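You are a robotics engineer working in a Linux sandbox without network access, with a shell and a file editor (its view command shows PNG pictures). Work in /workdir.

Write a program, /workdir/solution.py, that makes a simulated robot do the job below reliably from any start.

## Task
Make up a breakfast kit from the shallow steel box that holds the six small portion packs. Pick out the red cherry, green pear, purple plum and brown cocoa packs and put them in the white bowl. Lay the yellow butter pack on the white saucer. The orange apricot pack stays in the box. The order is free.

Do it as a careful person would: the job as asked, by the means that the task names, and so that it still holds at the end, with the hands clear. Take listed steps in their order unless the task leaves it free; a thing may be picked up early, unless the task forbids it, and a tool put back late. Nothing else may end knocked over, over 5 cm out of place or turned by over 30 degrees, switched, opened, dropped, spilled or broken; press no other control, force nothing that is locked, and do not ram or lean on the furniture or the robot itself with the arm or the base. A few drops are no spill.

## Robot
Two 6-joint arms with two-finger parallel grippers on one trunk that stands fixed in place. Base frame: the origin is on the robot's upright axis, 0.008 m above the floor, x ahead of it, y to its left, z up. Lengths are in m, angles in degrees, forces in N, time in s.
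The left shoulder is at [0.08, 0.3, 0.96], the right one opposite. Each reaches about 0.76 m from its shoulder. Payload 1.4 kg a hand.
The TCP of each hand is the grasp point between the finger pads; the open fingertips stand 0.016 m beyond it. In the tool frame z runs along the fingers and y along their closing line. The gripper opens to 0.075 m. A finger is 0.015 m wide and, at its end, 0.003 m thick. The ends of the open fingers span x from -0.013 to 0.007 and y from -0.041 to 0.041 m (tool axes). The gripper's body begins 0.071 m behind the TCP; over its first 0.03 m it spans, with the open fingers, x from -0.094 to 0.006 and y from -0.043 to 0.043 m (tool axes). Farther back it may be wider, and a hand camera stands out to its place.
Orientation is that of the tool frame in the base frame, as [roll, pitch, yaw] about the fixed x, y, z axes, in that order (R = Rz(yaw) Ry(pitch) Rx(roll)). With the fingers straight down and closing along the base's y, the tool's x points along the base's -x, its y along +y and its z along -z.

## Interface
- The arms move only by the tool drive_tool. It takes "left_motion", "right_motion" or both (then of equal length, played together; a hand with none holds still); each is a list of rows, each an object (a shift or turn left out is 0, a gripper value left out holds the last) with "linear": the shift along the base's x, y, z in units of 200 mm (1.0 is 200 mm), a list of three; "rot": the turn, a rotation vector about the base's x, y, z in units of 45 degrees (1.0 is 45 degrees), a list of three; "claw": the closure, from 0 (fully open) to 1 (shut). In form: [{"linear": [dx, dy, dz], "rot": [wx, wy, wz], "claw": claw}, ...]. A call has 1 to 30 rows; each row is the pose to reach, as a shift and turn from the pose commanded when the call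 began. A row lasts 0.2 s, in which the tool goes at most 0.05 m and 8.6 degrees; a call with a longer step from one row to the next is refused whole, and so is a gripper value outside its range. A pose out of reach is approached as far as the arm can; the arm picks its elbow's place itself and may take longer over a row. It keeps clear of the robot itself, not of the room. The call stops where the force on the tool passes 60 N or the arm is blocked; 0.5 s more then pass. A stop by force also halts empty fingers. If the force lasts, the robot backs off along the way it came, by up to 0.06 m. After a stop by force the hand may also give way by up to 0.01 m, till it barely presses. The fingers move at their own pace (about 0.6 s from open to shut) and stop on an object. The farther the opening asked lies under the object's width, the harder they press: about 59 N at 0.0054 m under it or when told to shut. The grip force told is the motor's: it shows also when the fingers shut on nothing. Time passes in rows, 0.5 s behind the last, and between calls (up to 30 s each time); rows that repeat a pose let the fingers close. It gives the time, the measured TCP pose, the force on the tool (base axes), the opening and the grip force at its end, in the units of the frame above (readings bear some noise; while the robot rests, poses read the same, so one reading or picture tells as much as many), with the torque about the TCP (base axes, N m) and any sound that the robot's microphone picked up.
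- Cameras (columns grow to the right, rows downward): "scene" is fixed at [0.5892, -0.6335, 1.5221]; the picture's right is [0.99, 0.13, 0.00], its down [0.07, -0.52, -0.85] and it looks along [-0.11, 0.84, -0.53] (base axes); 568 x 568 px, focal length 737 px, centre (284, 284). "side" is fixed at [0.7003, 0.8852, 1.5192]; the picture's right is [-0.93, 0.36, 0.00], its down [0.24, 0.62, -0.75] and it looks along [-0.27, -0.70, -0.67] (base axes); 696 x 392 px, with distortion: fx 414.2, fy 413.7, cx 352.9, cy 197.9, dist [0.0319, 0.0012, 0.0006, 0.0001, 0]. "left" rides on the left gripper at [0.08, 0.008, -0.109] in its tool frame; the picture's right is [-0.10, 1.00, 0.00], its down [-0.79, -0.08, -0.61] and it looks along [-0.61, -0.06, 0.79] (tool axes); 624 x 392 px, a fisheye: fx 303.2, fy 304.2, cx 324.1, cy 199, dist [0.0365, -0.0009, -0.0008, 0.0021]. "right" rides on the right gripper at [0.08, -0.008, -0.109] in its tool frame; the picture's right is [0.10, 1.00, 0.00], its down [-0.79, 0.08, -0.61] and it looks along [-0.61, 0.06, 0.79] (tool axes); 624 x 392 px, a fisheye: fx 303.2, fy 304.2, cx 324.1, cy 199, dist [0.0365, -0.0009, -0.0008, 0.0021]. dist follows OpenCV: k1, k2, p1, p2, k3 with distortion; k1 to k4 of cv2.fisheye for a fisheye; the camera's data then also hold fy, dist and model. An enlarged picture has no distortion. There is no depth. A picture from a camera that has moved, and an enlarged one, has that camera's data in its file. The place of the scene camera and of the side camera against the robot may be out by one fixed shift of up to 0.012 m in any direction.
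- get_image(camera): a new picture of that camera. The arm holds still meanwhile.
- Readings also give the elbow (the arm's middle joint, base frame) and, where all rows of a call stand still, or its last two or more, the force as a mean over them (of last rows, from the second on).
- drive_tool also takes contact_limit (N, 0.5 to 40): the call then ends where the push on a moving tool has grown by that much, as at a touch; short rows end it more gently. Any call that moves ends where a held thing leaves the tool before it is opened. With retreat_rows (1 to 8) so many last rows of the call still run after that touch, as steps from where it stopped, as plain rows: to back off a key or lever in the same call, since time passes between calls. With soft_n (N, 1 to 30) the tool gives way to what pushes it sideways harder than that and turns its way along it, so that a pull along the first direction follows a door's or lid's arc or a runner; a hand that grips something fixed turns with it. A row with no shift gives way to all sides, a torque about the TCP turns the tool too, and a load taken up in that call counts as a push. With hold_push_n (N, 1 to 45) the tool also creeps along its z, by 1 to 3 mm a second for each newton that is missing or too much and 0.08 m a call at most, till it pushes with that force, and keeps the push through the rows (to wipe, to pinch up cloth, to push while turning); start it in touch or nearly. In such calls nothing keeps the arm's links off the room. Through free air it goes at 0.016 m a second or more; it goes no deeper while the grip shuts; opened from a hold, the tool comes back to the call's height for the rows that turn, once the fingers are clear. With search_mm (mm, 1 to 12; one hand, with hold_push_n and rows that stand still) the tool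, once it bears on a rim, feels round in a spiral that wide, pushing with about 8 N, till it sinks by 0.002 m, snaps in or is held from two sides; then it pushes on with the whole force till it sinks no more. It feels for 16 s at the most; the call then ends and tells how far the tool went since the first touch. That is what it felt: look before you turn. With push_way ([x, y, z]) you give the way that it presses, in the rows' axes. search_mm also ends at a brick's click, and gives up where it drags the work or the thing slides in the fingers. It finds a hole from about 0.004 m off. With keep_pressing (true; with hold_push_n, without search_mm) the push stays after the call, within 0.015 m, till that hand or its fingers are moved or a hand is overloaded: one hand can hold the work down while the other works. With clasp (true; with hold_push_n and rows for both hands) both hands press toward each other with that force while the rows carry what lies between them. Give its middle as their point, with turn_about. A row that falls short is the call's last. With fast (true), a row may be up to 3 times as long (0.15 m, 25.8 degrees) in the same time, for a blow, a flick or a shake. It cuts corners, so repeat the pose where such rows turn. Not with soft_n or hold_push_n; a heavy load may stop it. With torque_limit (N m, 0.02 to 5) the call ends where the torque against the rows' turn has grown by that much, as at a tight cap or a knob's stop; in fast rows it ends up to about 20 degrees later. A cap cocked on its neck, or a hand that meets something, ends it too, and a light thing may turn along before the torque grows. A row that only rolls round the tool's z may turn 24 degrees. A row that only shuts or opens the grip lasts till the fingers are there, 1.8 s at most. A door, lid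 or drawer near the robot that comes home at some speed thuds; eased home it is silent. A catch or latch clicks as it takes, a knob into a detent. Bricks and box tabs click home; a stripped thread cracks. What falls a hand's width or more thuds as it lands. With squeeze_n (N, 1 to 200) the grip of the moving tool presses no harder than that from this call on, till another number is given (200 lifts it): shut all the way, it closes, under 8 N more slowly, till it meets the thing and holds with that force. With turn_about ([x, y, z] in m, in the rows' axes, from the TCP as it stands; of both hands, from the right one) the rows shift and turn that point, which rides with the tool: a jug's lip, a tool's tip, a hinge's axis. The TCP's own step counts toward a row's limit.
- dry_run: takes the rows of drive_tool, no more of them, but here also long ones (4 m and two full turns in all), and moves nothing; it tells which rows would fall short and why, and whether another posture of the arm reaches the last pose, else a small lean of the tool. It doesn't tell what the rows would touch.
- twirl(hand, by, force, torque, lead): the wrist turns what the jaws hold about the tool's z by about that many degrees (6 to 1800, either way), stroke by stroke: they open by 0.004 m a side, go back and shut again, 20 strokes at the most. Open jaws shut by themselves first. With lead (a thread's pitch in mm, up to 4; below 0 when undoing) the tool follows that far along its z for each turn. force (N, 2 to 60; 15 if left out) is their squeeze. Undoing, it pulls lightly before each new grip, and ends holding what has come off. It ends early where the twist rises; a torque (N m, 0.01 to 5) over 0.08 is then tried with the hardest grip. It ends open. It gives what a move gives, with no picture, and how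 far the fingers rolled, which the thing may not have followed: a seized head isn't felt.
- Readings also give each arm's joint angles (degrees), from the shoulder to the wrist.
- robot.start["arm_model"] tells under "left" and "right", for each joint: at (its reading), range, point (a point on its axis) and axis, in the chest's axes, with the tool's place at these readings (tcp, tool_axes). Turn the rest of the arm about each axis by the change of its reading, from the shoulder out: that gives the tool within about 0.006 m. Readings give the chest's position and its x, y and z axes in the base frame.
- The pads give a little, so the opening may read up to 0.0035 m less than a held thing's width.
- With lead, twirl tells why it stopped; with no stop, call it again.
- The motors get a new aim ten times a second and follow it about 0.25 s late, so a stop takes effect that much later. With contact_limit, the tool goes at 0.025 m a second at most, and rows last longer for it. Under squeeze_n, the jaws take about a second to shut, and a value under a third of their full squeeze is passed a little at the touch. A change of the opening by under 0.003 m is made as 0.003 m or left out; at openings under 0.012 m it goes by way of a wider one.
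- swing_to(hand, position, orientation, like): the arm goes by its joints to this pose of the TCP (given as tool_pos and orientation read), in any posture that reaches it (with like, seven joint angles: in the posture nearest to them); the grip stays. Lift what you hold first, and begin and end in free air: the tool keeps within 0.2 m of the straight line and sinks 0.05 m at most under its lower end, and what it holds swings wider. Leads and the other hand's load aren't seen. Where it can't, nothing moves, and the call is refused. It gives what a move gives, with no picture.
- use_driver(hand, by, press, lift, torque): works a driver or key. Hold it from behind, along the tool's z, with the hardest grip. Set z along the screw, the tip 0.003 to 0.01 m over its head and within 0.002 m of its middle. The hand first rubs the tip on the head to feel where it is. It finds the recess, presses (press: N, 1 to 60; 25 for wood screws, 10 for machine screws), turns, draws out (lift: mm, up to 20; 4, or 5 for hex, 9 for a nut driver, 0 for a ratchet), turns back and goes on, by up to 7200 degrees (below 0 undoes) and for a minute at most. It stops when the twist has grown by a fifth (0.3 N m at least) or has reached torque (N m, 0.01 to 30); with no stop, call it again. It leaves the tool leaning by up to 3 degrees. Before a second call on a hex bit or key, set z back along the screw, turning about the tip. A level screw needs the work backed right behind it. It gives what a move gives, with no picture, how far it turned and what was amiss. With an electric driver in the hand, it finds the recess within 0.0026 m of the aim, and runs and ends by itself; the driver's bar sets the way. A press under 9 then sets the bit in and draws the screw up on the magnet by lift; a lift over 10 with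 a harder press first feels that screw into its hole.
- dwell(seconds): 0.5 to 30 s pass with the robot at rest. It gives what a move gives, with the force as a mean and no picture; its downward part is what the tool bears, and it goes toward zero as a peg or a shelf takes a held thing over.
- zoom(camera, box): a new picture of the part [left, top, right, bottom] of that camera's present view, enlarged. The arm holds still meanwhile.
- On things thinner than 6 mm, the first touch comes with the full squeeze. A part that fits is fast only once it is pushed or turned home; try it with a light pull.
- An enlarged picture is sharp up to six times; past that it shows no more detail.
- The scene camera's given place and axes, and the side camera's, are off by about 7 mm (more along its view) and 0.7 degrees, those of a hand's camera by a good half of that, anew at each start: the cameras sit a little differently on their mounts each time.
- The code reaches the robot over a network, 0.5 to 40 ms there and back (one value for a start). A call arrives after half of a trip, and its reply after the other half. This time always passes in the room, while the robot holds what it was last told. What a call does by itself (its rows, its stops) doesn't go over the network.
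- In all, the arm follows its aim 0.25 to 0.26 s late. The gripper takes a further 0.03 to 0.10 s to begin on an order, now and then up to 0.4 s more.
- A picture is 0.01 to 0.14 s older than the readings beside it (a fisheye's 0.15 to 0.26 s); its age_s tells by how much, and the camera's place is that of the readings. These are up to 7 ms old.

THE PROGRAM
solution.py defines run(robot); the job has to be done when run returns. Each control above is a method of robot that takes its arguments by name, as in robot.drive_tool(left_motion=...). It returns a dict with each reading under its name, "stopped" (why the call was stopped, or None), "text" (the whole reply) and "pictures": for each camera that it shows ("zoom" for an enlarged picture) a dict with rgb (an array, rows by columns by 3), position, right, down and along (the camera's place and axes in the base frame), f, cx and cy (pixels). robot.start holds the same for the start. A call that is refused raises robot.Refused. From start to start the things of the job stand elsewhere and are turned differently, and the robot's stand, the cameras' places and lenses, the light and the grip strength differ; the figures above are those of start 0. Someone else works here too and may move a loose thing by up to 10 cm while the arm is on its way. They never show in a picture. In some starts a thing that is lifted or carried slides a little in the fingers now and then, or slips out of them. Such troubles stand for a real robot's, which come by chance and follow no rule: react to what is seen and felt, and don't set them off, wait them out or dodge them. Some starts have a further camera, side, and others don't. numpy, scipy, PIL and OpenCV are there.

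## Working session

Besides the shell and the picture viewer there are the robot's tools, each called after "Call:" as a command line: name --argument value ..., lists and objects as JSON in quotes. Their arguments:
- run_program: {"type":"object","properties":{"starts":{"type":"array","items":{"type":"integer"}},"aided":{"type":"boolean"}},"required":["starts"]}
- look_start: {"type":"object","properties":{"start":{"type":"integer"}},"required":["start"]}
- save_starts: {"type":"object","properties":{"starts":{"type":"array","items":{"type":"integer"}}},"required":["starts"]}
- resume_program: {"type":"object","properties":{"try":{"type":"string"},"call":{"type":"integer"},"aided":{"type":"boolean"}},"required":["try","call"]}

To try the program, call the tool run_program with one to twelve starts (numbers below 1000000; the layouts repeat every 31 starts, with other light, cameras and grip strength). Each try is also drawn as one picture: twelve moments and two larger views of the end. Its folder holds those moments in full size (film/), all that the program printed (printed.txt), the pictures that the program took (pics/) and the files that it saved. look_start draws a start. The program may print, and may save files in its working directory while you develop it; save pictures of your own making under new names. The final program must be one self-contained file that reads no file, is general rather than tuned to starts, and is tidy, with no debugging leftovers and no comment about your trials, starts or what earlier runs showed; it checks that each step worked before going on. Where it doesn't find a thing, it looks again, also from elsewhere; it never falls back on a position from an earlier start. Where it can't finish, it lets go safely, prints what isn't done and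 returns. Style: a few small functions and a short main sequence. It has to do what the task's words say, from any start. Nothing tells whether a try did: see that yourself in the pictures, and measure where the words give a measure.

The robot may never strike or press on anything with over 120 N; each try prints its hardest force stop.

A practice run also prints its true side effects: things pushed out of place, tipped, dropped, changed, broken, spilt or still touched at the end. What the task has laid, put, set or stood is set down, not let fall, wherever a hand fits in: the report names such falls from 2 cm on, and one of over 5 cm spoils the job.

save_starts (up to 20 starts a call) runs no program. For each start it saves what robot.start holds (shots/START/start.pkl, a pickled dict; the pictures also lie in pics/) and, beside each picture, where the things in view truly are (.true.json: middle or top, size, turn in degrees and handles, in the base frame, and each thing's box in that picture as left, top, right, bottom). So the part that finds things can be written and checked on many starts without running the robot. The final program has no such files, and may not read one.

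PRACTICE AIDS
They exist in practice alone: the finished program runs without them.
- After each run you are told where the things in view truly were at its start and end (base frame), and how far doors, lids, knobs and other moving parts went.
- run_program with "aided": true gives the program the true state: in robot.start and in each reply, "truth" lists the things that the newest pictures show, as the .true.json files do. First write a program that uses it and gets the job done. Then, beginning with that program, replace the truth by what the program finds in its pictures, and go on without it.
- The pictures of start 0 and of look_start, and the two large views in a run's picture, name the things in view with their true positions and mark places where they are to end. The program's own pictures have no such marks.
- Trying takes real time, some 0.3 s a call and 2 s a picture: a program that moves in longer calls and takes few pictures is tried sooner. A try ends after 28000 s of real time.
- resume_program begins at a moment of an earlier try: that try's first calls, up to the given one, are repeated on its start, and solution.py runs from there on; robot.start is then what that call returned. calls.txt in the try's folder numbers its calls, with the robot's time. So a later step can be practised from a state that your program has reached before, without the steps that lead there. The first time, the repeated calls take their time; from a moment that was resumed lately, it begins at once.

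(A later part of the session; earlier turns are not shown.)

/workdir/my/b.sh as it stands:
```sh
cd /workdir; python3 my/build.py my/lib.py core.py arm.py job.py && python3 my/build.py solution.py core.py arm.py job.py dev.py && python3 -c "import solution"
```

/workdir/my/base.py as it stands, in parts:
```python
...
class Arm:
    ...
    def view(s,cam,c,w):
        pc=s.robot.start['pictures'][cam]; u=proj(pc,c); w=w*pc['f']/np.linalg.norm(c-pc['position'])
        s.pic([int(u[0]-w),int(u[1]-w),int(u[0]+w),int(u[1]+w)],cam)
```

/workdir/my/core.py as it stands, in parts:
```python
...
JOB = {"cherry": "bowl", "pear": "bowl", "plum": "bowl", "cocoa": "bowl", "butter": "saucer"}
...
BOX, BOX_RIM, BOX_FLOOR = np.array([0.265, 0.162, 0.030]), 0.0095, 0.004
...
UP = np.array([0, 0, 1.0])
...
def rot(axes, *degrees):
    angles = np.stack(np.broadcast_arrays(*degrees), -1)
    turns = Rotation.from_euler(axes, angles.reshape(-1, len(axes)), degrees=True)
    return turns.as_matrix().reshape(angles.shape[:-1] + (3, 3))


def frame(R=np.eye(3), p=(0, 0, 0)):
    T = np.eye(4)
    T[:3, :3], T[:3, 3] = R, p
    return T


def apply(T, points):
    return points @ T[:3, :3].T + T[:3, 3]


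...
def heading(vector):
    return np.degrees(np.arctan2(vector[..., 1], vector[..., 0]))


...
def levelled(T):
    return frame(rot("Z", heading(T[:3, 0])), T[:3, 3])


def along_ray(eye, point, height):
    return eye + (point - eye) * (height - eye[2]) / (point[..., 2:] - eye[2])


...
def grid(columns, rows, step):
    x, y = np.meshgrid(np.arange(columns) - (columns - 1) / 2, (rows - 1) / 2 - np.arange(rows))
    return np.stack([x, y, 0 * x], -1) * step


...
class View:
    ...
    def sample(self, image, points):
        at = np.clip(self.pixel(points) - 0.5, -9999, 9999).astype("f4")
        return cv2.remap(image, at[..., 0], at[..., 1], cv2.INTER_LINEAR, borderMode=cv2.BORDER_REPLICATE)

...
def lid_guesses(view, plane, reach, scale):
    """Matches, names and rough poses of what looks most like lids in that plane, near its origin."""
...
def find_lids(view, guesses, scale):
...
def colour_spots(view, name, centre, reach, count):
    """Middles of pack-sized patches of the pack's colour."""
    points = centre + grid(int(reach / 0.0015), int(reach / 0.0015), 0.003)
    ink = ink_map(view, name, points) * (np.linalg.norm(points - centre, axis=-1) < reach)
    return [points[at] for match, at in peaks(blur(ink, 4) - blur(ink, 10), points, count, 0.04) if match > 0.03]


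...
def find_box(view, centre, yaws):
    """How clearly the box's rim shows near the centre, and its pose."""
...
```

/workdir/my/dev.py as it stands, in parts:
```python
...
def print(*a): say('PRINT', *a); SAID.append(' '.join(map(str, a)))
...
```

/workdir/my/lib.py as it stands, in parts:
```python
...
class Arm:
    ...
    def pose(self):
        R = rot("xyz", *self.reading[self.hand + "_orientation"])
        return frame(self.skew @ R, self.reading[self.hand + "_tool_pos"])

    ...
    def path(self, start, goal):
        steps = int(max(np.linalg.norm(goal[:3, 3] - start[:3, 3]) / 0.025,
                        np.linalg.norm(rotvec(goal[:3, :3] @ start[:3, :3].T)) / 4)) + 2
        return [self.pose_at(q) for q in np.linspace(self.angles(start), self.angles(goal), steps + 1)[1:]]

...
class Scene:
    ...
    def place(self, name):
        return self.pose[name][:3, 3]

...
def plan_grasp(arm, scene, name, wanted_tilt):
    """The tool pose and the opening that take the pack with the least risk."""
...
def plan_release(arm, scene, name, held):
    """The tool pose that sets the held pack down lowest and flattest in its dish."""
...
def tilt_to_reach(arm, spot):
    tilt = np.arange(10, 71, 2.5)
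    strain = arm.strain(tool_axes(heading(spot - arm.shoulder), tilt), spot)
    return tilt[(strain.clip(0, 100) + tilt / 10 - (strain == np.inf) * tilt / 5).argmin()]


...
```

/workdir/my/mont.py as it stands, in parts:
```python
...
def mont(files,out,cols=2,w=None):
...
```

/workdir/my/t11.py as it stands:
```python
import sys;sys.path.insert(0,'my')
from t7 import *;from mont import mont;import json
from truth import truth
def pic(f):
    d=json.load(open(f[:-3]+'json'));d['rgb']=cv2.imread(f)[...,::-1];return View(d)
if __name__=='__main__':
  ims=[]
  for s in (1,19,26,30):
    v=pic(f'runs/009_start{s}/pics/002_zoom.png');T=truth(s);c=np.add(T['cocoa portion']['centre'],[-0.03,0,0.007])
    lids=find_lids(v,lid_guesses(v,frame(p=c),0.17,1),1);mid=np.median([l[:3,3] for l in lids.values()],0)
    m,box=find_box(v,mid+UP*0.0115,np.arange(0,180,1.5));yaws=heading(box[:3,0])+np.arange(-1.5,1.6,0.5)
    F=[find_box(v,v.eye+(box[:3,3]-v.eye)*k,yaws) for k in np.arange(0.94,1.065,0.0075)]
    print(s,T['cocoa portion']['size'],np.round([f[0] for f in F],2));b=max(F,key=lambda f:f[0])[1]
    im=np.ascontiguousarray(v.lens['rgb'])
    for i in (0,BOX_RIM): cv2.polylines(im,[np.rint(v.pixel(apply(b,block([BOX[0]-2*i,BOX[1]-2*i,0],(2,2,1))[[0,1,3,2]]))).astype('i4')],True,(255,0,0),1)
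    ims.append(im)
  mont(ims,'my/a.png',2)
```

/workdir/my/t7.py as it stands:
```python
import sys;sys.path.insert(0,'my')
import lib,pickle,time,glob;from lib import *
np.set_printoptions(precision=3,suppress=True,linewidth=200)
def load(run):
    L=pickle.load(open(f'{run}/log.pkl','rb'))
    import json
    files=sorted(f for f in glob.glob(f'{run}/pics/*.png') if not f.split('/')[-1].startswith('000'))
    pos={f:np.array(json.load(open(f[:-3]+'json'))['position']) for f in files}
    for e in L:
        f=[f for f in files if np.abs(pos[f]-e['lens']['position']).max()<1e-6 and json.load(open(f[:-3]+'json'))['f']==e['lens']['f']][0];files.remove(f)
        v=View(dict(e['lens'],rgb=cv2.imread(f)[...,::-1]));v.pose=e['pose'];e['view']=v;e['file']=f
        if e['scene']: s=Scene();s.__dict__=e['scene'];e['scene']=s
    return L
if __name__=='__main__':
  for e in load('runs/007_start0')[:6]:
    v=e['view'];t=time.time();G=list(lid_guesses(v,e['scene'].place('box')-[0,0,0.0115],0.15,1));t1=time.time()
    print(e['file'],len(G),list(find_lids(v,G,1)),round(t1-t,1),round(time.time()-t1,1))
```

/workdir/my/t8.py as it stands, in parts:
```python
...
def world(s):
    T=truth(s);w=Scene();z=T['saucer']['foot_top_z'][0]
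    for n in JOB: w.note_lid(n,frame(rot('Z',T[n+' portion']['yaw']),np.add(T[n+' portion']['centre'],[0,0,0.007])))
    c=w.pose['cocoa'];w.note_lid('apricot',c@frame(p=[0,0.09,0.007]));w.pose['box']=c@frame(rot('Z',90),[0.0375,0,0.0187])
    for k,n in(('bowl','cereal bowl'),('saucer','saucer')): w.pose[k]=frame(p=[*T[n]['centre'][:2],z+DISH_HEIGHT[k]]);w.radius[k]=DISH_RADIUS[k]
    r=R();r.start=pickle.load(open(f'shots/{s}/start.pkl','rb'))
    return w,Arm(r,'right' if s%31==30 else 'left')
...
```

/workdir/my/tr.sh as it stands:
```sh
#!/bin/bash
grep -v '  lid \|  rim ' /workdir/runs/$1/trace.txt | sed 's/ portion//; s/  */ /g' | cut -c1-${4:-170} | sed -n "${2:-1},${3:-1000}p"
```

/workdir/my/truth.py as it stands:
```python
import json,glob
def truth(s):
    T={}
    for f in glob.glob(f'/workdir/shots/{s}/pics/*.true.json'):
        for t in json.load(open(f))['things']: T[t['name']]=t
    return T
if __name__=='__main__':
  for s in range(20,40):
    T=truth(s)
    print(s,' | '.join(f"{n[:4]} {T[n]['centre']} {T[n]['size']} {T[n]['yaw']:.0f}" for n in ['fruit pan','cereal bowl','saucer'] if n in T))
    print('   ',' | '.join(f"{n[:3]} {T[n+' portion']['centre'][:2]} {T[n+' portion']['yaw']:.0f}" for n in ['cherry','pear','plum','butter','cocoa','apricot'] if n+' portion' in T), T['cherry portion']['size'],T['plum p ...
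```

View /workdir/my/a.png

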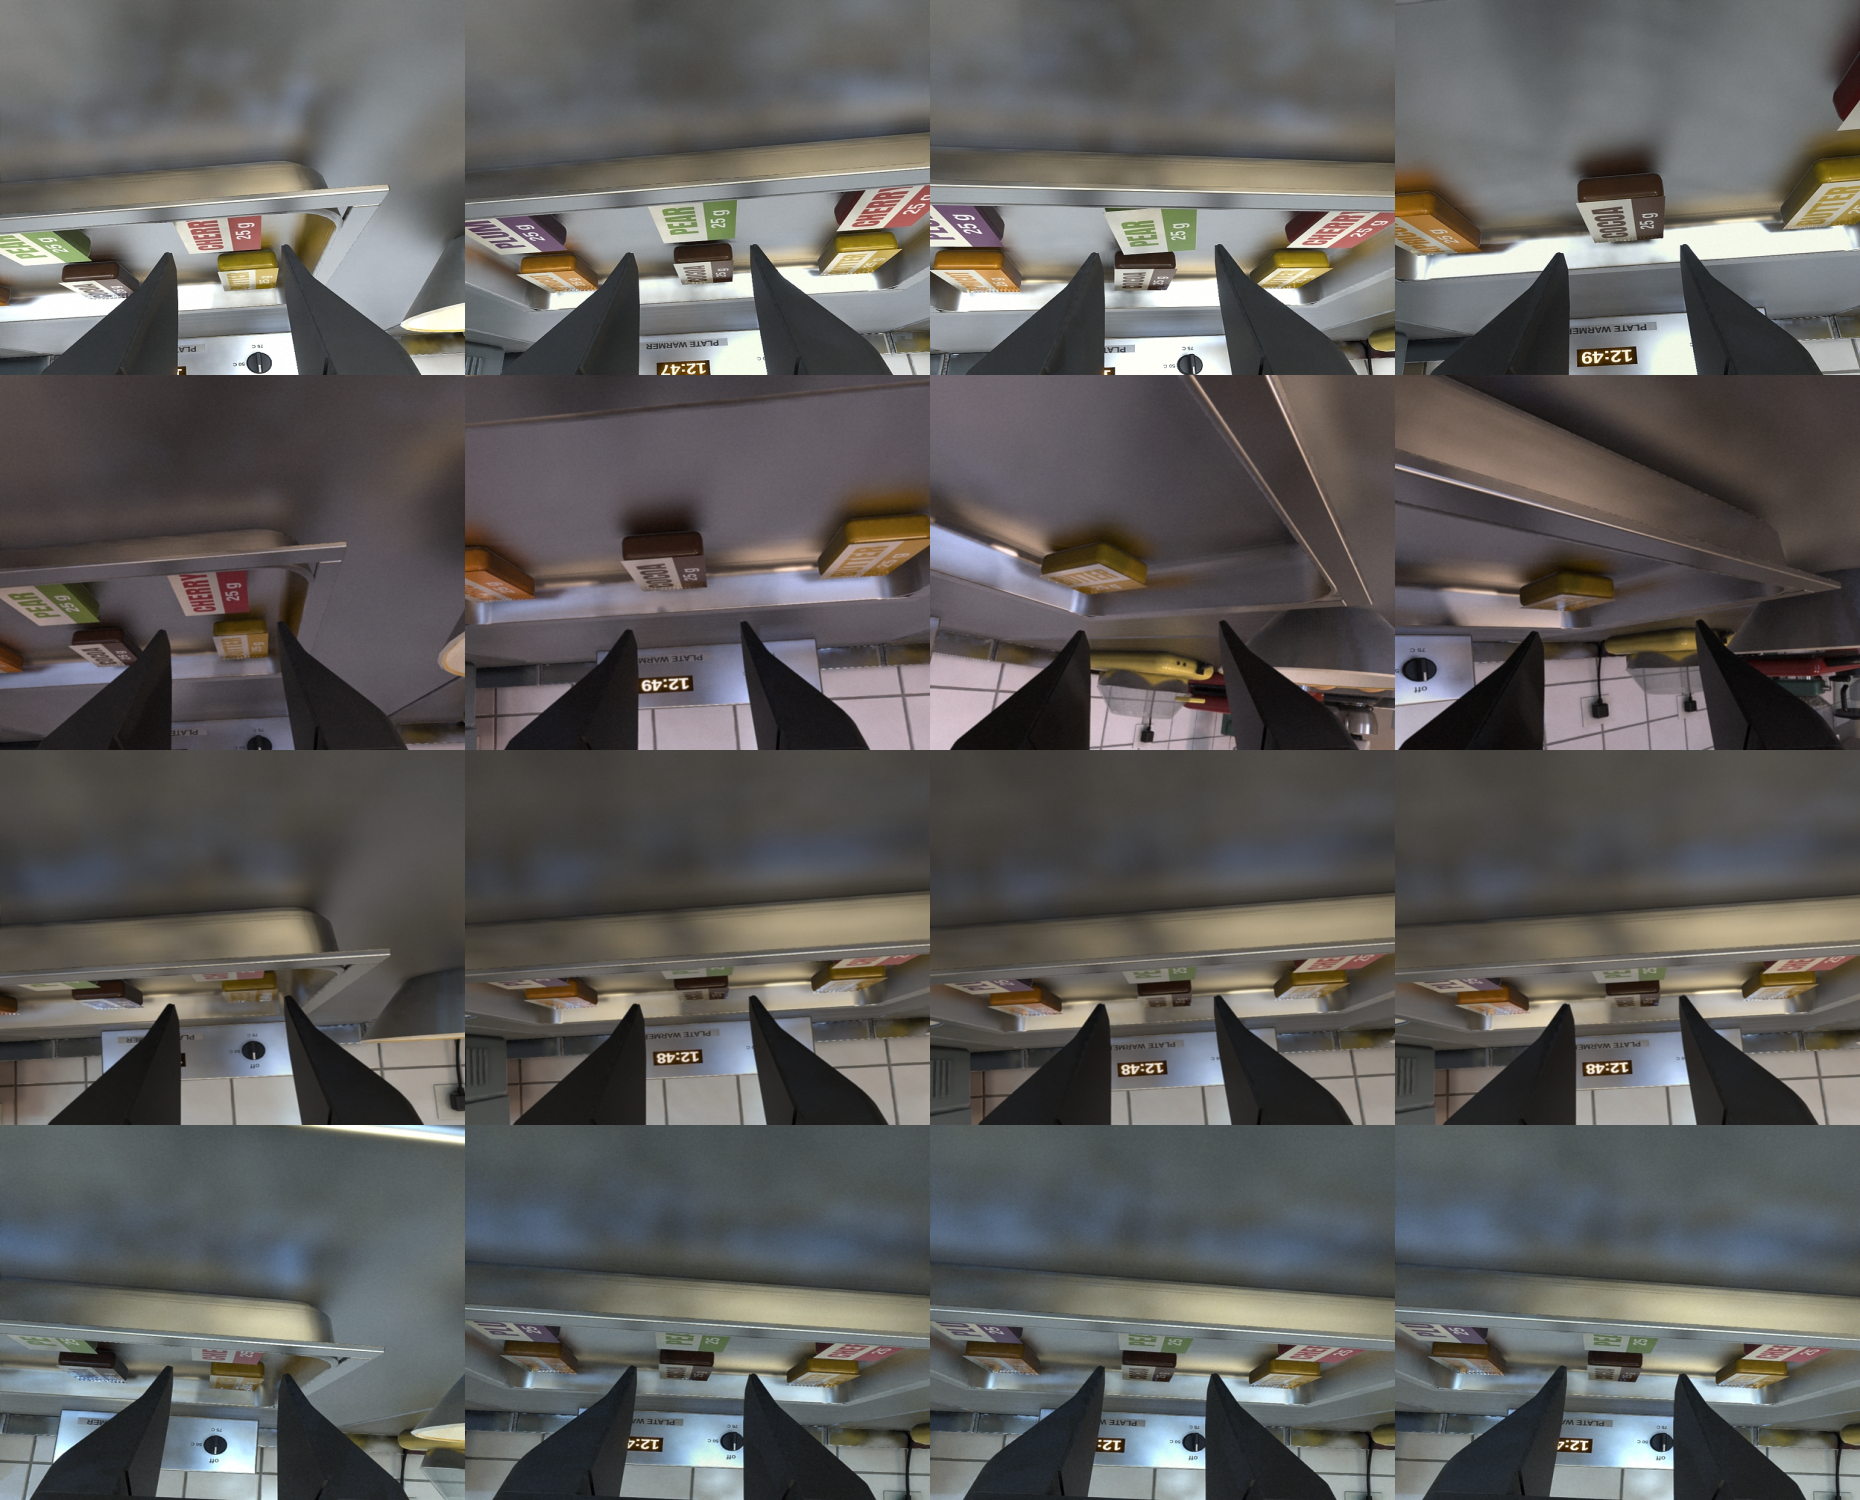

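```bash
cd /workdir; cat > my/t13.py <<'E'
import sys;sys.path.insert(0,'my')
from t8 import *
INFO={}
lib.trace=lambda t,*a:INFO.__setitem__(t,a)
for s in (list(map(int,sys.argv[1:])) or range(31)):
    w,a=world(s);o=f'{s:2d} '+' '.join(f'{np.hypot(*(w.place(k)-a.shoulder)[:2]):.2f}/{np.hypot(*(w.place(k)-a.shoulder*[1,-1,1])[:2]):.2f}' for k in('box','bowl','saucer'))
    for n in JOB:
      try:
        wt=tilt_to_reach(a,w.place(JOB[n])*[1,1,0]+UP*(w.counter+0.025))
        g,gap,wd=plan_grasp(a,w,n,wt);held=np.linalg.inv(g)@w.pose[n];a.reading=dict(a.reading);a.reading[a.hand+'_grip_width']=wd
        r=plan_release(a,w,n,held);w.pose[n]=r@held;G=INFO['grasp'][2];Rl=INFO['release'][2]
        o+=f" |{n[:2]} {G['tilt']:.0f}{'' if G['side']==2 and G['sw']==0 and G['lean']==0 else '*'} h{G['hit']:.0f}>{Rl['tilt']:.0f} n{Rl['near']:.0f} f{Rl['fall']:.0f} z{Rl['height']:.0f}"
      except Setback as e: o+=f' |{n[:2]} {e}'
    print(o,flush=True)
E
sh my/b.sh; time python3 my/t13.py
```

```text
 0 0.55/0.76 0.51/0.91 0.63/0.62 |ch 15 h0>18 n0 f0 z31 |pe 15 h0>18 n0 f0 z48 |pl 20 h0>20 n0 f0 z64 |co 30 h0>25 n0 f1 z79 |bu 32 h0>40 n0 f0 z21
 1 0.57/0.72 0.60/0.92 0.64/0.56 |ch 30 h0>38 n0 f0 z33 |pe 30 h0>38 n0 f0 z49 |pl 30 h0>40 n0 f0 z67 |co 35 h0>40 n0 f1 z83 |bu 32 h0>45 n0 f0 z23
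 2 0.56/0.75 0.52/0.90 0.64/0.62 |ch 20 h0>22 n0 f0 z31 |pe 20 h0>22 n0 f0 z48 |pl 22 h0>25 n0 f0 z64 |co 35 h0>30 n0 f0 z80 |bu 40 h0>45 n0 f0 z20
 3 0.58/0.87 0.60/1.03 0.58/0.69 |ch 28 h0>35 n0 f0 z33 |pe 28 h0>38 n0 f2 z49 |pl 28 h0>38 n0 f0 z66 |co 38 h0>45 n0 f0 z82 |bu 42 h0>42 n0 f0 z18
 4 0.53/0.77 0.54/0.94 0.59/0.61 |ch 15 h0>22 n0 f0 z33 |pe 15 h0>25 n0 f2 z49 |pl 18 h0>25 n0 f0 z65 |co 28 h0>32 n0 f0 z81 |bu 28 h0>35 n0 f0 z21
 5 0.54/0.80 0.55/0.96 0.59/0.63 |ch 18 h0>25 n0 f0 z33 |pe 18 h0>25 n0 f0 z49 |pl 18 h0>28 n0 f0 z67 |co 30 h0>32 n0 f0 z83 |bu 30 h0>32 n0 f0 z19
 6 0.51/0.77 0.54/0.94 0.52/0.57 |ch 15 h0>22 n0 f0 z33 |pe 15 h0>25 n0 f2 z49 |pl 15 h0>25 n0 f0 z66 |co 25 h0>32 n0 f0 z82 |bu 22 h0>22 n0 f0 z18
 7 0.56/0.75 0.55/0.92 0.71/0.69 |ch 18 h0>25 n0 f0 z33 |pe 18 h0>28 n0 f2 z49 |pl 22 h0>28 n0 f1 z65 |co 32 h0>30 n0 f0 z81 |bu 50 h0>58 n7 f2 z23
 8 0.56/0.75 0.51/0.88 0.64/0.62 |ch 18 h0>20 n0 f0 z31 |pe 18 h0>20 n0 f0 z48 |pl 22 h0>22 n0 f0 z64 |co 35 h0>30 n0 f1 z79 |bu 32 h0>45 n0 f0 z23
 9 0.59/0.71 0.53/0.85 0.68/0.58 |ch 22 h0>22 n0 f0 z31 |pe 25 h0>22 n0 f0 z47 |pl 30 h0>28 n0 f0 z63 |co 40 h0>32 n0 f1 z79 |bu 42 h0>55 n0 f0 z23
10 0.52/0.76 0.58/0.97 0.63/0.66 |ch 25 h0>32 n0 f0 z33 |pe 25 h0>32 n0 f0 z49 |pl 25 h0>35 n0 f0 z67 |co 25 h0>38 n0 f2 z83 |bu 32 h0>42 n0 f0 z22
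11 0.57/0.78 0.55/0.94 0.68/0.69 |ch 20 h0>25 n0 f0 z32 |pe 20 h0>25 n0 f0 z48 |pl 22 h0>28 n0 f0 z65 |co 35 h0>32 n0 f0 z81 |bu 42 h0>52 n0 f0 z22
12 0.59/0.98 0.70/1.19 0.53/0.78 |ch 50 h0>58 n0 f5 z36 |pe 50 h0>60 n0 f0 z52 |pl 50 h0>62 n0 f0 z70 |co 52 h0>60 n28 f0 z65 |bu 50 h0>50 n0 f0 z18
13 0.56/0.89 0.62/1.07 0.67/0.81 |ch 35 h0>42 n0 f0 z33 |pe 35 h0>42 n0 f0 z49 |pl 35 h0>45 n0 f0 z67 |co 35 h0>45 n0 f0 z84 |bu 42 h0>52 n0 f0 z22
14 0.55/0.73 0.51/0.87 0.69/0.66 |ch 15 h0>18 n0 f0 z31 |pe 18 h0>18 n0 f2 z47 |pl 20 h0>20 n0 f0 z63 |co 32 h0>30 n0 f0 z79 |bu 42 h0>58 n0 f0 z24
15 0.53/0.76 0.50/0.92 0.66/0.67 |ch 10 h0>15 n0 f0 z32 |pe 10 h0>15 n0 f0 z48 |pl 15 h0>18 n0 f0 z64 |co 28 h0>22 n0 f0 z80 |bu 42 h0>48 n0 f0 z20
16 0.54/0.78 0.59/0.97 0.68/0.70 |ch 25 h0>32 n0 f0 z33 |pe 25 h0>35 n0 f2 z49 |pl 25 h0>35 n0 f0 z66 |co 30 h0>38 n0 f0 z82 |bu 42 h0>52 n0 f0 z22
17 0.57/0.78 0.54/0.93 0.59/0.58 |ch 20 h0>25 n0 f0 z32 |pe 22 h0>25 n0 f2 z48 |pl 25 h0>28 n0 f0 z64 |co 38 h0>38 n0 f0 z80 |bu 38 h0>38 n0 f0 z18
18 0.56/0.74 0.61/0.95 0.64/0.59 |ch 32 h0>40 n0 f0 z33 |pe 32 h0>40 n0 f0 z49 |pl 32 h0>42 n0 f0 z67 |co 35 h0>42 n0 f2 z83 |bu 32 h0>42 n0 f0 z22
19 0.60/0.71 0.57/0.89 0.75/0.64 |ch 25 h0>30 n0 f0 z32 |pe 28 h0>32 n0 f0 z48 |pl 32 h0>35 n0 f0 z64 |co 42 h0>38 n0 f0 z80 |bu 50 h0>60 n35 f2 z31
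20 0.58/0.72 0.62/0.92 0.68/0.59 |ch 35 h0>42 n0 f0 z33 |pe 35 h0>42 n0 f0 z49 |pl 35 h0>45 n0 f0 z67 |co 40 h0>45 n0 f1 z83 |bu 42 h0>52 n0 f0 z22
21 0.56/0.75 0.54/0.91 0.59/0.56 |ch 18 h0>22 n0 f0 z32 |pe 20 h0>25 n0 f0 z48 |pl 22 h0>28 n0 f0 z65 |co 35 h0>32 n0 f0 z81 |bu 32 h0>32 n0 f0 z18
22 0.51/0.75 0.47/0.90 0.63/0.64 |ch 10 h0>10 n0 f0 z31 |pe 10 h0>10 n0 f0 z47 |pl 12 h0>12 n0 f0 z64 |co 22 h0>18 n0 f1 z79 |bu 35 h0>40 n0 f0 z20
23 0.55/0.75 0.54/0.91 0.60/0.59 |ch 18 h0>22 n0 f0 z32 |pe 18 h0>25 n0 f2 z48 |pl 20 h0>25 n0 f0 z64 |co 32 h0>35 n0 f0 z80 |bu 32 h0>35 n0 f0 z19
24 0.60/0.91 0.72/1.14 0.61/0.75 |ch 50 h0>60 n21 f1 z52 |pe 50 h0>68 n0 f1 z72 |pl 50 h0>60 n28 f0 z67 |co 52 h0>70 n0 f0 z89 |bu 45 h1>45 n0 f0 z18
25 0.57/0.72 0.49/0.86 0.67/0.61 |ch 18 h0>18 n0 f0 z31 |pe 20 h0>15 n0 f1 z46 |pl 28 h0>32 n0 f0 z63 |co 35 h0>32 n0 f0 z79 |bu 42 h0>50 n0 f0 z21
26 0.60/0.86 0.76/1.11 0.65/0.72 |ch 50 h0>68 n28 f0 z59 |pe 50 h0>70 n35 f0 z71 |pl 50 h0>70 n35 f0 z91 |co 52 h0>70 n35 f0 z105 |bu 50 h0>50 n0 f0 z18
27 0.55/0.74 0.62/0.95 0.62/0.60 |ch 35 h0>40 n0 f0 z32 |pe 35 h0>42 n0 f2 z48 |pl 35 h0>42 n0 f0 z65 |co 35 h0>45 n0 f0 z83 |bu 32 h0>40 n0 f0 z21
28 0.53/0.81 0.61/1.01 0.58/0.65 |ch 32 h0>38 n0 f0 z32 |pe 32 h0>40 n0 f2 z48 |pl 32 h0>40 n0 f0 z65 |co 32 h0>42 n0 f0 z83 |bu 30 h0>32 n0 f0 z19
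29 0.55/0.73 0.59/0.93 0.65/0.63 |ch 28 h0>32 n0 f0 z32 |pe 28 h0>35 n0 f2 z48 |pl 28 h0>35 n0 f0 z65 |co 30 h0>38 n0 f0 z82 |bu 32 h0>45 n0 f0 z23
30 0.54/0.77 0.70/0.72 0.44/0.86 |ch 50 h0>58 n0 f5 z36 |pe 50 h0>60 n0 f0 z52 |pl 48 h0>60 n7 f0 z68 |co 52 h0>60 n7 f1 z83 |bu 45* h0>45 n0 f0 z21
real	0m13.437s
user	0m12.393s
sys	0m1.223s
```

```bash
cd /workdir; my/tr.sh 008_start0 1 24 200; cat runs/008_start0/printed.txt | tail -30; sed -n 1,16p runs/008_start0/calls.txt | cut -c1-200
```

```text
 box 0.776 [0.616 0.231 0.895] ['apricot', 'cocoa', 'plum', 'pear', 'butter', 'cherry']
survey scale 0.993 saucer=0.064 bowl=0.0711 box [11 1 13] apr [10 1 13] coc [10 2 13] plu [ 9 2 13] pea [ 9 3 13] but [11 2 13] che [10 3 13] sau [ 8 -3 13] bow [10 3 12]
#5 t=5.4 to [0.394 0.298 0.986] tilt 0.854 err [ 0.3 0.1 -0.5] F [0.3, -0.9, -2.1] gap 0.075 0 0.0 -0.3 0.2 -0.2 -0.1 0.0 db 0.80 0.50 
#6 t=7.7 to [0.529 0.242 1.019] tilt 25 err [ 0.2 0.4 -1. ] F [3.3, -0.3, 2.8] gap 0.075 0.1 -0.0* 0.5* -1.2 0.9* -0.1* 0.1* db 0.83 0.48 
 mount 0.951 [-9.267 1.092 8.123]
 follow ['plum', 'cherry', 'pear'] 0.748 [ -2.974 -2.595 -19.007]
 #7 packs skew [-0.5 -2.9 0. ] plu [ 7 -1 -6] che [ 6 0 -6] pea [ 6 -1 -6] box [ 8 -1 -6]
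#8 t=10.3 to [0.532 0.309 0.954] tilt 17.5 err [-0.6 0.4 -0.7] F [-2.8, -0.7, 0.1] gap 0.075 0.1 -0.1* -0.3 0.3 -0.4* 0.0 -0.0* db 0.93 0.47 
 follow ['butter', 'pear', 'cherry', 'apricot'] 0.0492 [-1.99 1.696 1.785]
 #9 packs skew [-0.5 -3. -0. ] but [ 6 2 -5] pea [ 4 1 -4] che [ 4 1 -4] apr [ 6 1 -4] box [ 6 0 -5]
 grasp cherry 0.599 hit=0 side=2 sw=0 lean=0 tilt=17.5 back=0 bias=0 room=7 span=0.49
 TRUE cherry [0.567, 0.279, 0.863] -179 0 was [0.564, 0.31, 0.863]
#10 t=12.1 to [0.552 0.311 0.949] tilt 17.5 err [ 1.3 -0.2 -2. ] F [5.5, 0.0, 2.6] gap 0.0571 0.1 -0.1 -1.0 1.4 -0.6 0.3* -0.1 db 0.92 0.47 
#11 t=13.4 to [0.563 0.311 0.904] tilt 17.5 err [-2.3 -2.1 2.1] F [13.0, 0.4, 2.8] gap 0.0479 0.1 0.3* 0.6* -0.7* -0.1* -0.3* 0.2* db 0.92 0.47 
 follow ['pear', 'butter'] -0.0283 [-2.724 -2.056 3.786]
 #12 packs skew [-0.6 -2.5 0. ] che [ 1 0 -1] pea [ 1 -1 0] but [ 3 0 -1] box [ 3 -2 -1]
PRINT cherry: it has moved
#13 t=15.1 to [0.549 0.309 0.953] tilt 16.8 err [2.5 2.2 4.1] F [-0.8, 0.4, 0.6] gap 0.0479 0 -0.3 -0.1* 1.1* -0.1* 0.1 -0.1 db 0.82 0.37 
#14 t=16.4 to [0.53 0.28 0.959] tilt 17.5 err [-1.3 1.3 -0.1] F [6.1, -0.2, 2.1] gap 0.075 0 -0.2 0.3* -0.6* 0.1* 0.2* -0.1 db 0.81 0.26 
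 follow ['cocoa', 'cherry', 'pear', 'apricot', 'plum', 'butter'] -0.209 [ 2.545 -0.58 -3.697]
 #15 packs skew [-0.5 -2.9 -0. ] coc [ 4 -1 -4] che [ 4 -1 -4] pea [ 4 -2 -4] apr [ 6 -2 -5] plu [ 4 -1 -3] but [ 6 0 -5] box [ 5 -2 -5]
 grasp cherry 0.599 hit=0 side=2 sw=0 lean=0 tilt=17.5 back=0 bias=0 room=7 span=0.493
#16 t=18.9 to [0.552 0.279 0.949] tilt 17.5 err [-1.6 -1.4 -5.5] F [-10.4, 0.1, -3.2] gap 0.0482 0.1 0.2 -0.4* -0.6* 0.0* -0.1* 0.1 db 0.75 0.15 
#17 t=20.2 to [0.566 0.278 0.904] tilt 17.5 err [-0.2 -0.6 1.2] F [-7.4, -0.3, -0.5] gap 0.0482 0 0.1* 0.1 0.1* -0.2* -0.1* -0.0* db 0.68 0.29 
cherry: it has moved
pear: it isn't to be seen
calls 117 cpu 15
1 0.0 s get_image
2 0.1 s zoom
3 3.6 s zoom
4 3.7 s zoom
5 5.4 s drive_tool
6 7.7 s drive_tool
7 7.7 s zoom
8 10.3 s drive_tool
9 10.3 s zoom
10 12.1 s drive_tool
11 13.4 s drive_tool
12 13.4 s zoom
13 15.1 s drive_tool
14 16.4 s drive_tool
15 16.4 s zoom
16 18.9 s drive_tool
```

```bash
cd /workdir; for r in runs/00*; do echo $r; grep -h TRUE $r/trace.txt 2>/dev/null | awk '{print $2}' | uniq -c | tr '\n' ' '; echo; done; python3 my/t11.py
```

```text
runs/003_start0

runs/004_start0

runs/005_start0

runs/006_start19

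runs/007_start0
     84 egg       1 butter       2 egg       6 butter       1 egg 
runs/008_start0
      6 cherry       5 pear       1 cherry       1 pear       6 plum       6 cocoa       6 butter 
runs/009_start1
      1 fruit       6 pear       1 cereal       2 pear       5 plum       1 pear       1 plum       7 cocoa       6 cherry 
runs/009_start19
      6 cherry       5 pear       1 cherry       1 pear       6 plum       6 cocoa       1 plum       1 cocoa 
runs/009_start26
      1 cherry       1 pear       1 plum       1 cocoa       1 butter       1 fruit       1 apricot       1 cherry       1 pear       1 plum       1 cocoa       1 butter       1 saucer       1 fruit       1 apricot 
runs/009_start30
      7 butter 
1 [0.044, 0.033, 0.015] [0.53 0.56 0.58 0.57 0.58 0.59 0.63 0.65 0.65 0.63 0.61 0.63 0.63 0.69 0.67 0.67 0.68]
19 [0.044, 0.034, 0.015] [0.68 0.71 0.7  0.67 0.7  0.69 0.73 0.76 0.81 0.8  0.77 0.75 0.75 0.78 0.77 0.77 0.75]
26 [0.043, 0.032, 0.015] [0.63 0.74 0.8  0.84 0.75 0.76 0.76 0.67 0.63 0.61 0.6  0.62 0.63 0.66 0.66 0.65 0.63]
30 [0.043, 0.033, 0.014] [0.67 0.7  0.71 0.76 0.74 0.85 0.88 0.84 0.8  0.72 0.8  0.83 0.8  0.85 0.84 0.79 0.84]
```

```bash
cd /workdir; cat my/truth.py; python3 - <<'E'
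import sys;sys.path.insert(0,'my')
from truth import truth
import numpy as np
np.set_printoptions(precision=4,suppress=True,linewidth=200)
for s in range(0,40,3):
    T=truth(s);P={n:np.array(T[n+' portion']['centre']) for n in('cherry','pear','plum','butter','cocoa','apricot') if n+' portion' in T}
    d=lambda a,b:round(np.linalg.norm(P[a]-P[b])*1000,1) if a in P and b in P else None
    print(s,d('cherry','pear'),d('pear','plum'),d('butter','cocoa'),d('cherry','butter'),d('pear','cocoa'),[T[n+' portion']['yaw'] for n in P],T['cocoa portion']['size'])
E
cat > my/t14.py <<'E'
import sys;sys.path.insert(0,'my')
from t11 import *
ims=[]
for s in (1,26):
    v=pic(f'runs/009_start{s}/pics/002_zoom.png');T=truth(s);c=np.add(T['cocoa portion']['centre'],[-0.03,0,0.007])
    lids=find_lids(v,lid_guesses(v,frame(p=c),0.17,1),1);mid=np.mean([l[:3,3] for l in lids.values()],0)
    R=levelled(lids['pear'])[:3,:3]@rot('Z',90)
    ims.append(v.sample(v.rgb,apply(frame(R,along_ray(v.eye,mid,mid[2])+UP*0.0115),grid(800,540,0.0004))).astype('u1'));print(v.rgb.shape,v.lens['f'])
mont(ims,'my/a.png',2)
E
python3 my/t14.py
```

```text
import json,glob
def truth(s):
    T={}
    for f in glob.glob(f'/workdir/shots/{s}/pics/*.true.json'):
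        for t in json.load(open(f))['things']: T[t['name']]=t
    return T
if __name__=='__main__':
  for s in range(20,40):
    T=truth(s)
    print(s,' | '.join(f"{n[:4]} {T[n]['centre']} {T[n]['size']} {T[n]['yaw']:.0f}" for n in ['fruit pan','cereal bowl','saucer'] if n in T))
    print('   ',' | '.join(f"{n[:3]} {T[n+' portion']['centre'][:2]} {T[n+' portion']['yaw']:.0f}" for n in ['cherry','pear','plum','butter','cocoa','apricot'] if n+' portion' in T), T['cherry portion']['size'],T['plum portion']['size'],T['plum portion']['foot_top_z'])
0 80.0 80.0 90.0 75.7 75.0 [-180.0, -180.0, -180.0, -180.0, -180.0, -180.0] [0.044, 0.033, 0.014]
3 80.0 80.0 90.0 75.4 75.0 [179.0, 179.0, 179.0, 179.0, 179.0] [0.044, 0.033, 0.015]
6 80.4 79.4 90.6 75.2 75.4 [-174.0, -174.0, -174.0, -174.0, -174.0] [0.043, 0.033, 0.014]
9 80.4 79.4 90.4 75.1 75.3 [175.0, 175.0, 175.0, 175.0, 175.0, 175.0] [0.045, 0.034, 0.015]
12 80.1 80.1 90.1 75.3 75.1 [-177.0, -177.0, -177.0, -177.0, -177.0] [0.045, 0.034, 0.014]
15 80.0 80.0 90.0 75.7 75.0 [-180.0, -180.0, -180.0, -180.0, -180.0] [0.043, 0.033, 0.014]
18 80.0 80.1 90.0 76.1 75.1 [-178.0, -178.0, -178.0, -178.0, -178.0, -178.0] [0.045, 0.034, 0.014]
21 80.0 80.0 90.0 75.4 75.0 [179.0, 179.0, 179.0, 179.0, 179.0, 179.0] [0.043, 0.033, 0.015]
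24 80.4 79.3 90.4 75.9 74.3 [-175.0, -175.0, -175.0, -175.0, -175.0] [0.044, 0.033, 0.015]
27 80.0 80.0 90.0 75.4 75.0 [179.0, 179.0, 179.0, 179.0, 179.0, 179.0] [0.044, 0.034, 0.015]
30 79.8 79.6 89.8 75.3 74.8 [142.0, 142.0, 142.0, 142.0, 142.0, 142.0] [0.043, 0.033, 0.014]
33 80.4 79.4 89.5 76.0 75.3 [174.0, 174.0, 174.0, 174.0, 174.0, 174.0] [0.044, 0.034, 0.014]
36 80.1 80.1 90.0 76.1 75.1 [-178.0, -178.0, -178.0, -178.0, -178.0] [0.043, 0.033, 0.014]
39 80.0 80.1 89.0 75.3 75.0 [178.0, 178.0, 178.0, 178.0, 178.0, 178.0] [0.043, 0.033, 0.015]
(568, 568, 3) 1663.1
(568, 568, 3) 1720.1
```

View /workdir/my/a.png

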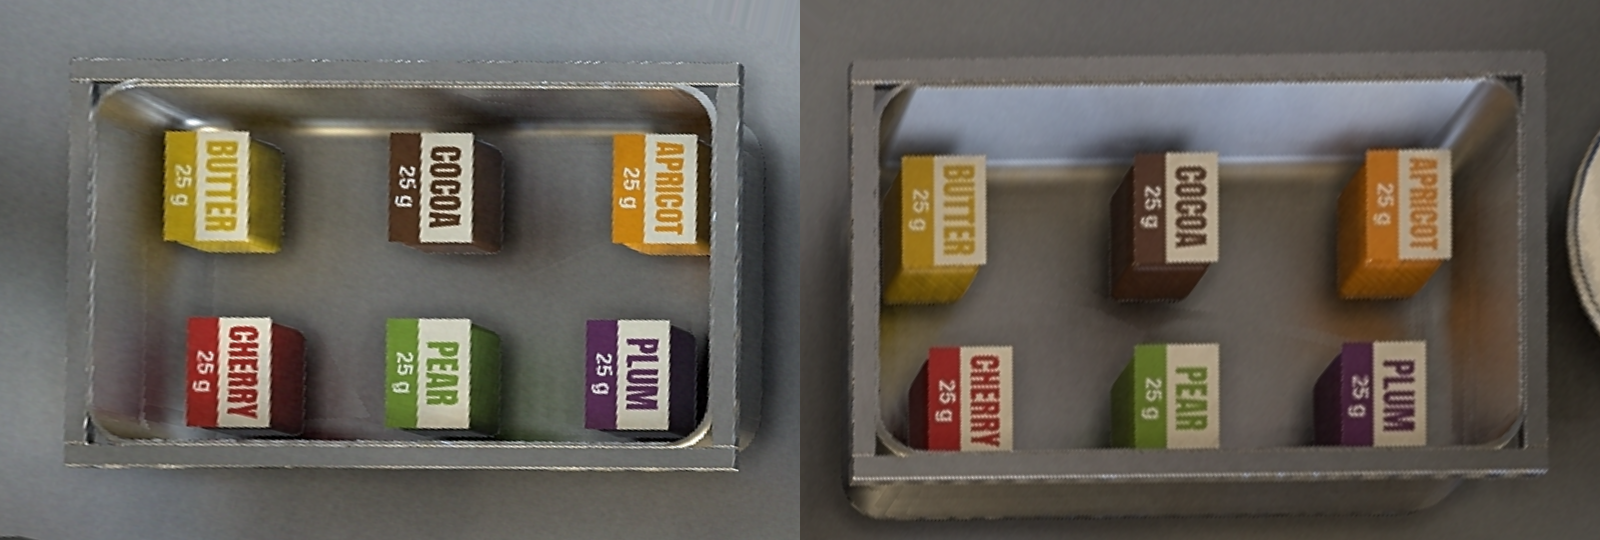

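```bash
cd /workdir; cat > my/t15.py <<'E'
import sys;sys.path.insert(0,'my')
from t11 import *
import re,os
from scipy.ndimage import median_filter, gaussian_filter1d
KS=np.arange(0.94,1.06,0.002)
def fit_box(view, box, show=None):
    step, best = 0.0004, (0,)
    ks=KS; shifts=np.arange(-0.014,0.014,0.0002)
    grey=np.log(view.rgb.mean(2)+10)
    for yaw in np.arange(-2, 2.1, 0.25):
        plane = box @ frame(rot("Z", yaw))
        scores=[]
        for axis in (0,1):
            half,other=BOX[axis]/2,BOX[1-axis]/2-0.025
            across=np.arange(-half-0.03,half+0.03,step)
            points=across[:,None,None]*plane[:3,axis]+np.arange(-other,other,0.001)[:,None]*plane[:3,1-axis]+plane[:3,3]
            strip=view.sample(grey,points)
            prof=np.stack([p.mean(1) for p in np.array_split(strip,3,1)],1)
            sharp=np.abs(prof-gaussian_filter1d(prof,2.5,axis=0))
            sharp=gaussian_filter1d(sharp,1.5,axis=0)
            sharp=(sharp/(sharp+0.015)).mean(1)
            at=shifts[:,None]+np.array([-half,BOX_RIM-half,half-BOX_RIM,half])/ks[:,None,None]
            scores.append(np.interp(at,across,sharp).mean(-1))
        total=(scores[0].max(1)+scores[1].max(1))/2;i=total.argmax()
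        if total[i]>best[0]:
            mid=apply(plane,np.array([shifts[scores[0][i].argmax()],shifts[scores[1][i].argmax()],0]))
            best=total[i],frame(plane[:3,:3],view.eye+(mid-view.eye)*ks[i]),ks[i],total,yaw
    return best
if __name__=='__main__':
  for f in sorted(glob.glob('runs/*/pics/002_zoom.png')):
    if int(f[5:8])<7: continue
    s=int(re.search(r'start(\d+)',f)[1]);v=pic(f)
    c=colour_spots(v,'pear',np.array([0.3,0,0.86]),0.75,1)[0]
    lids=find_lids(v,lid_guesses(v,frame(p=c),0.17,1),1);mid=np.median([l[:3,3] for l in lids.values()],0)
    P={n:along_ray(v.eye,l[:3,3],mid[2]) for n,l in lids.items()}
    kt=np.mean([d/np.linalg.norm(P[a]-P[b]) for a,b,d in(('cherry','plum',0.16),('butter','apricot',0.18)) if a in P and b in P])
    m,box=find_box(v,mid+UP*0.0115,np.arange(0,180,1.5));t=time.time()
    m2,b,k,tot,yaw=fit_box(v,box)
    alias=tot[np.abs(KS-k)>0.015].max()
    c=v.eye+(np.mean(list(P.values()),0)-v.eye)*kt
    print(f[5:-18],len(lids),f'm {m:.2f} {m2:.2f} alias {alias:.2f} k {k:.3f} true {kt:.3f} yaw {yaw} {(heading(b[:3,0])-heading(lids["pear"][:3,0])+45)%90-45:.1f}',np.round(apply(np.linalg.inv(b),c)*1000,1),round(time.time()-t,2))
E
python3 my/t15.py
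```

```text
007_start0 6 m 0.66 0.77 alias 0.70 k 0.990 true 0.985 yaw 1.25 -0.2 [-3.5  2.7 -8.3] 0.2
008_start0 6 m 0.66 0.77 alias 0.70 k 0.990 true 0.985 yaw 1.25 -0.2 [-3.5  2.7 -8.3] 0.2
009_start1 6 m 0.64 0.78 alias 0.71 k 0.996 true 0.989 yaw 0.75 -0.5 [-4.5  3.8 -6.2] 0.2
009_start19 6 m 0.85 0.79 alias 0.74 k 1.000 true 0.995 yaw 0.0 -0.2 [ 2.4  4.3 -5.5] 0.21
009_start26 6 m 0.60 0.64 alias 0.57 k 0.956 true 0.952 yaw -0.5 0.6 [ 1.6 -7.7 -8.4] 0.2
009_start30 6 m 0.75 0.78 alias 0.77 k 1.028 true 0.982 yaw 0.5 -0.3 [28.9  5.7 44.5] 0.19
```

```bash
cd /workdir; cat > my/t16.py <<'E'
import sys;sys.path.insert(0,'my')
from t15 import *
ims=[]
for f in ('runs/009_start30/pics/002_zoom.png','runs/009_start19/pics/002_zoom.png','runs/008_start0/pics/002_zoom.png','runs/009_start1/pics/002_zoom.png'):
    v=pic(f)
    c=colour_spots(v,'pear',np.array([0.3,0,0.86]),0.75,1)[0]
    lids=find_lids(v,lid_guesses(v,frame(p=c),0.17,1),1);mid=np.median([l[:3,3] for l in lids.values()],0)
    m,box=find_box(v,mid+UP*0.0115,np.arange(0,180,1.5));b=fit_box(v,box)[1]
    top=v.sample(v.rgb,apply(b,grid(800,540,0.0004)))
    im=top.astype('u1').copy()
    for x in (BOX[0]/2,BOX[0]/2-BOX_RIM):
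        for s in(1,-1): cv2.line(im,(int(400+s*x/0.0004),0),(int(400+s*x/0.0004),25),(255,0,0))
    for x in (BOX[1]/2,BOX[1]/2-BOX_RIM):
        for s in(1,-1): cv2.line(im,(0,int(270+s*x/0.0004)),(25,int(270+s*x/0.0004)),(255,0,0))
    ims.append(im)
mont(ims,'my/a.png',2)
E
python3 my/t16.py
```

```text
(no output)
```

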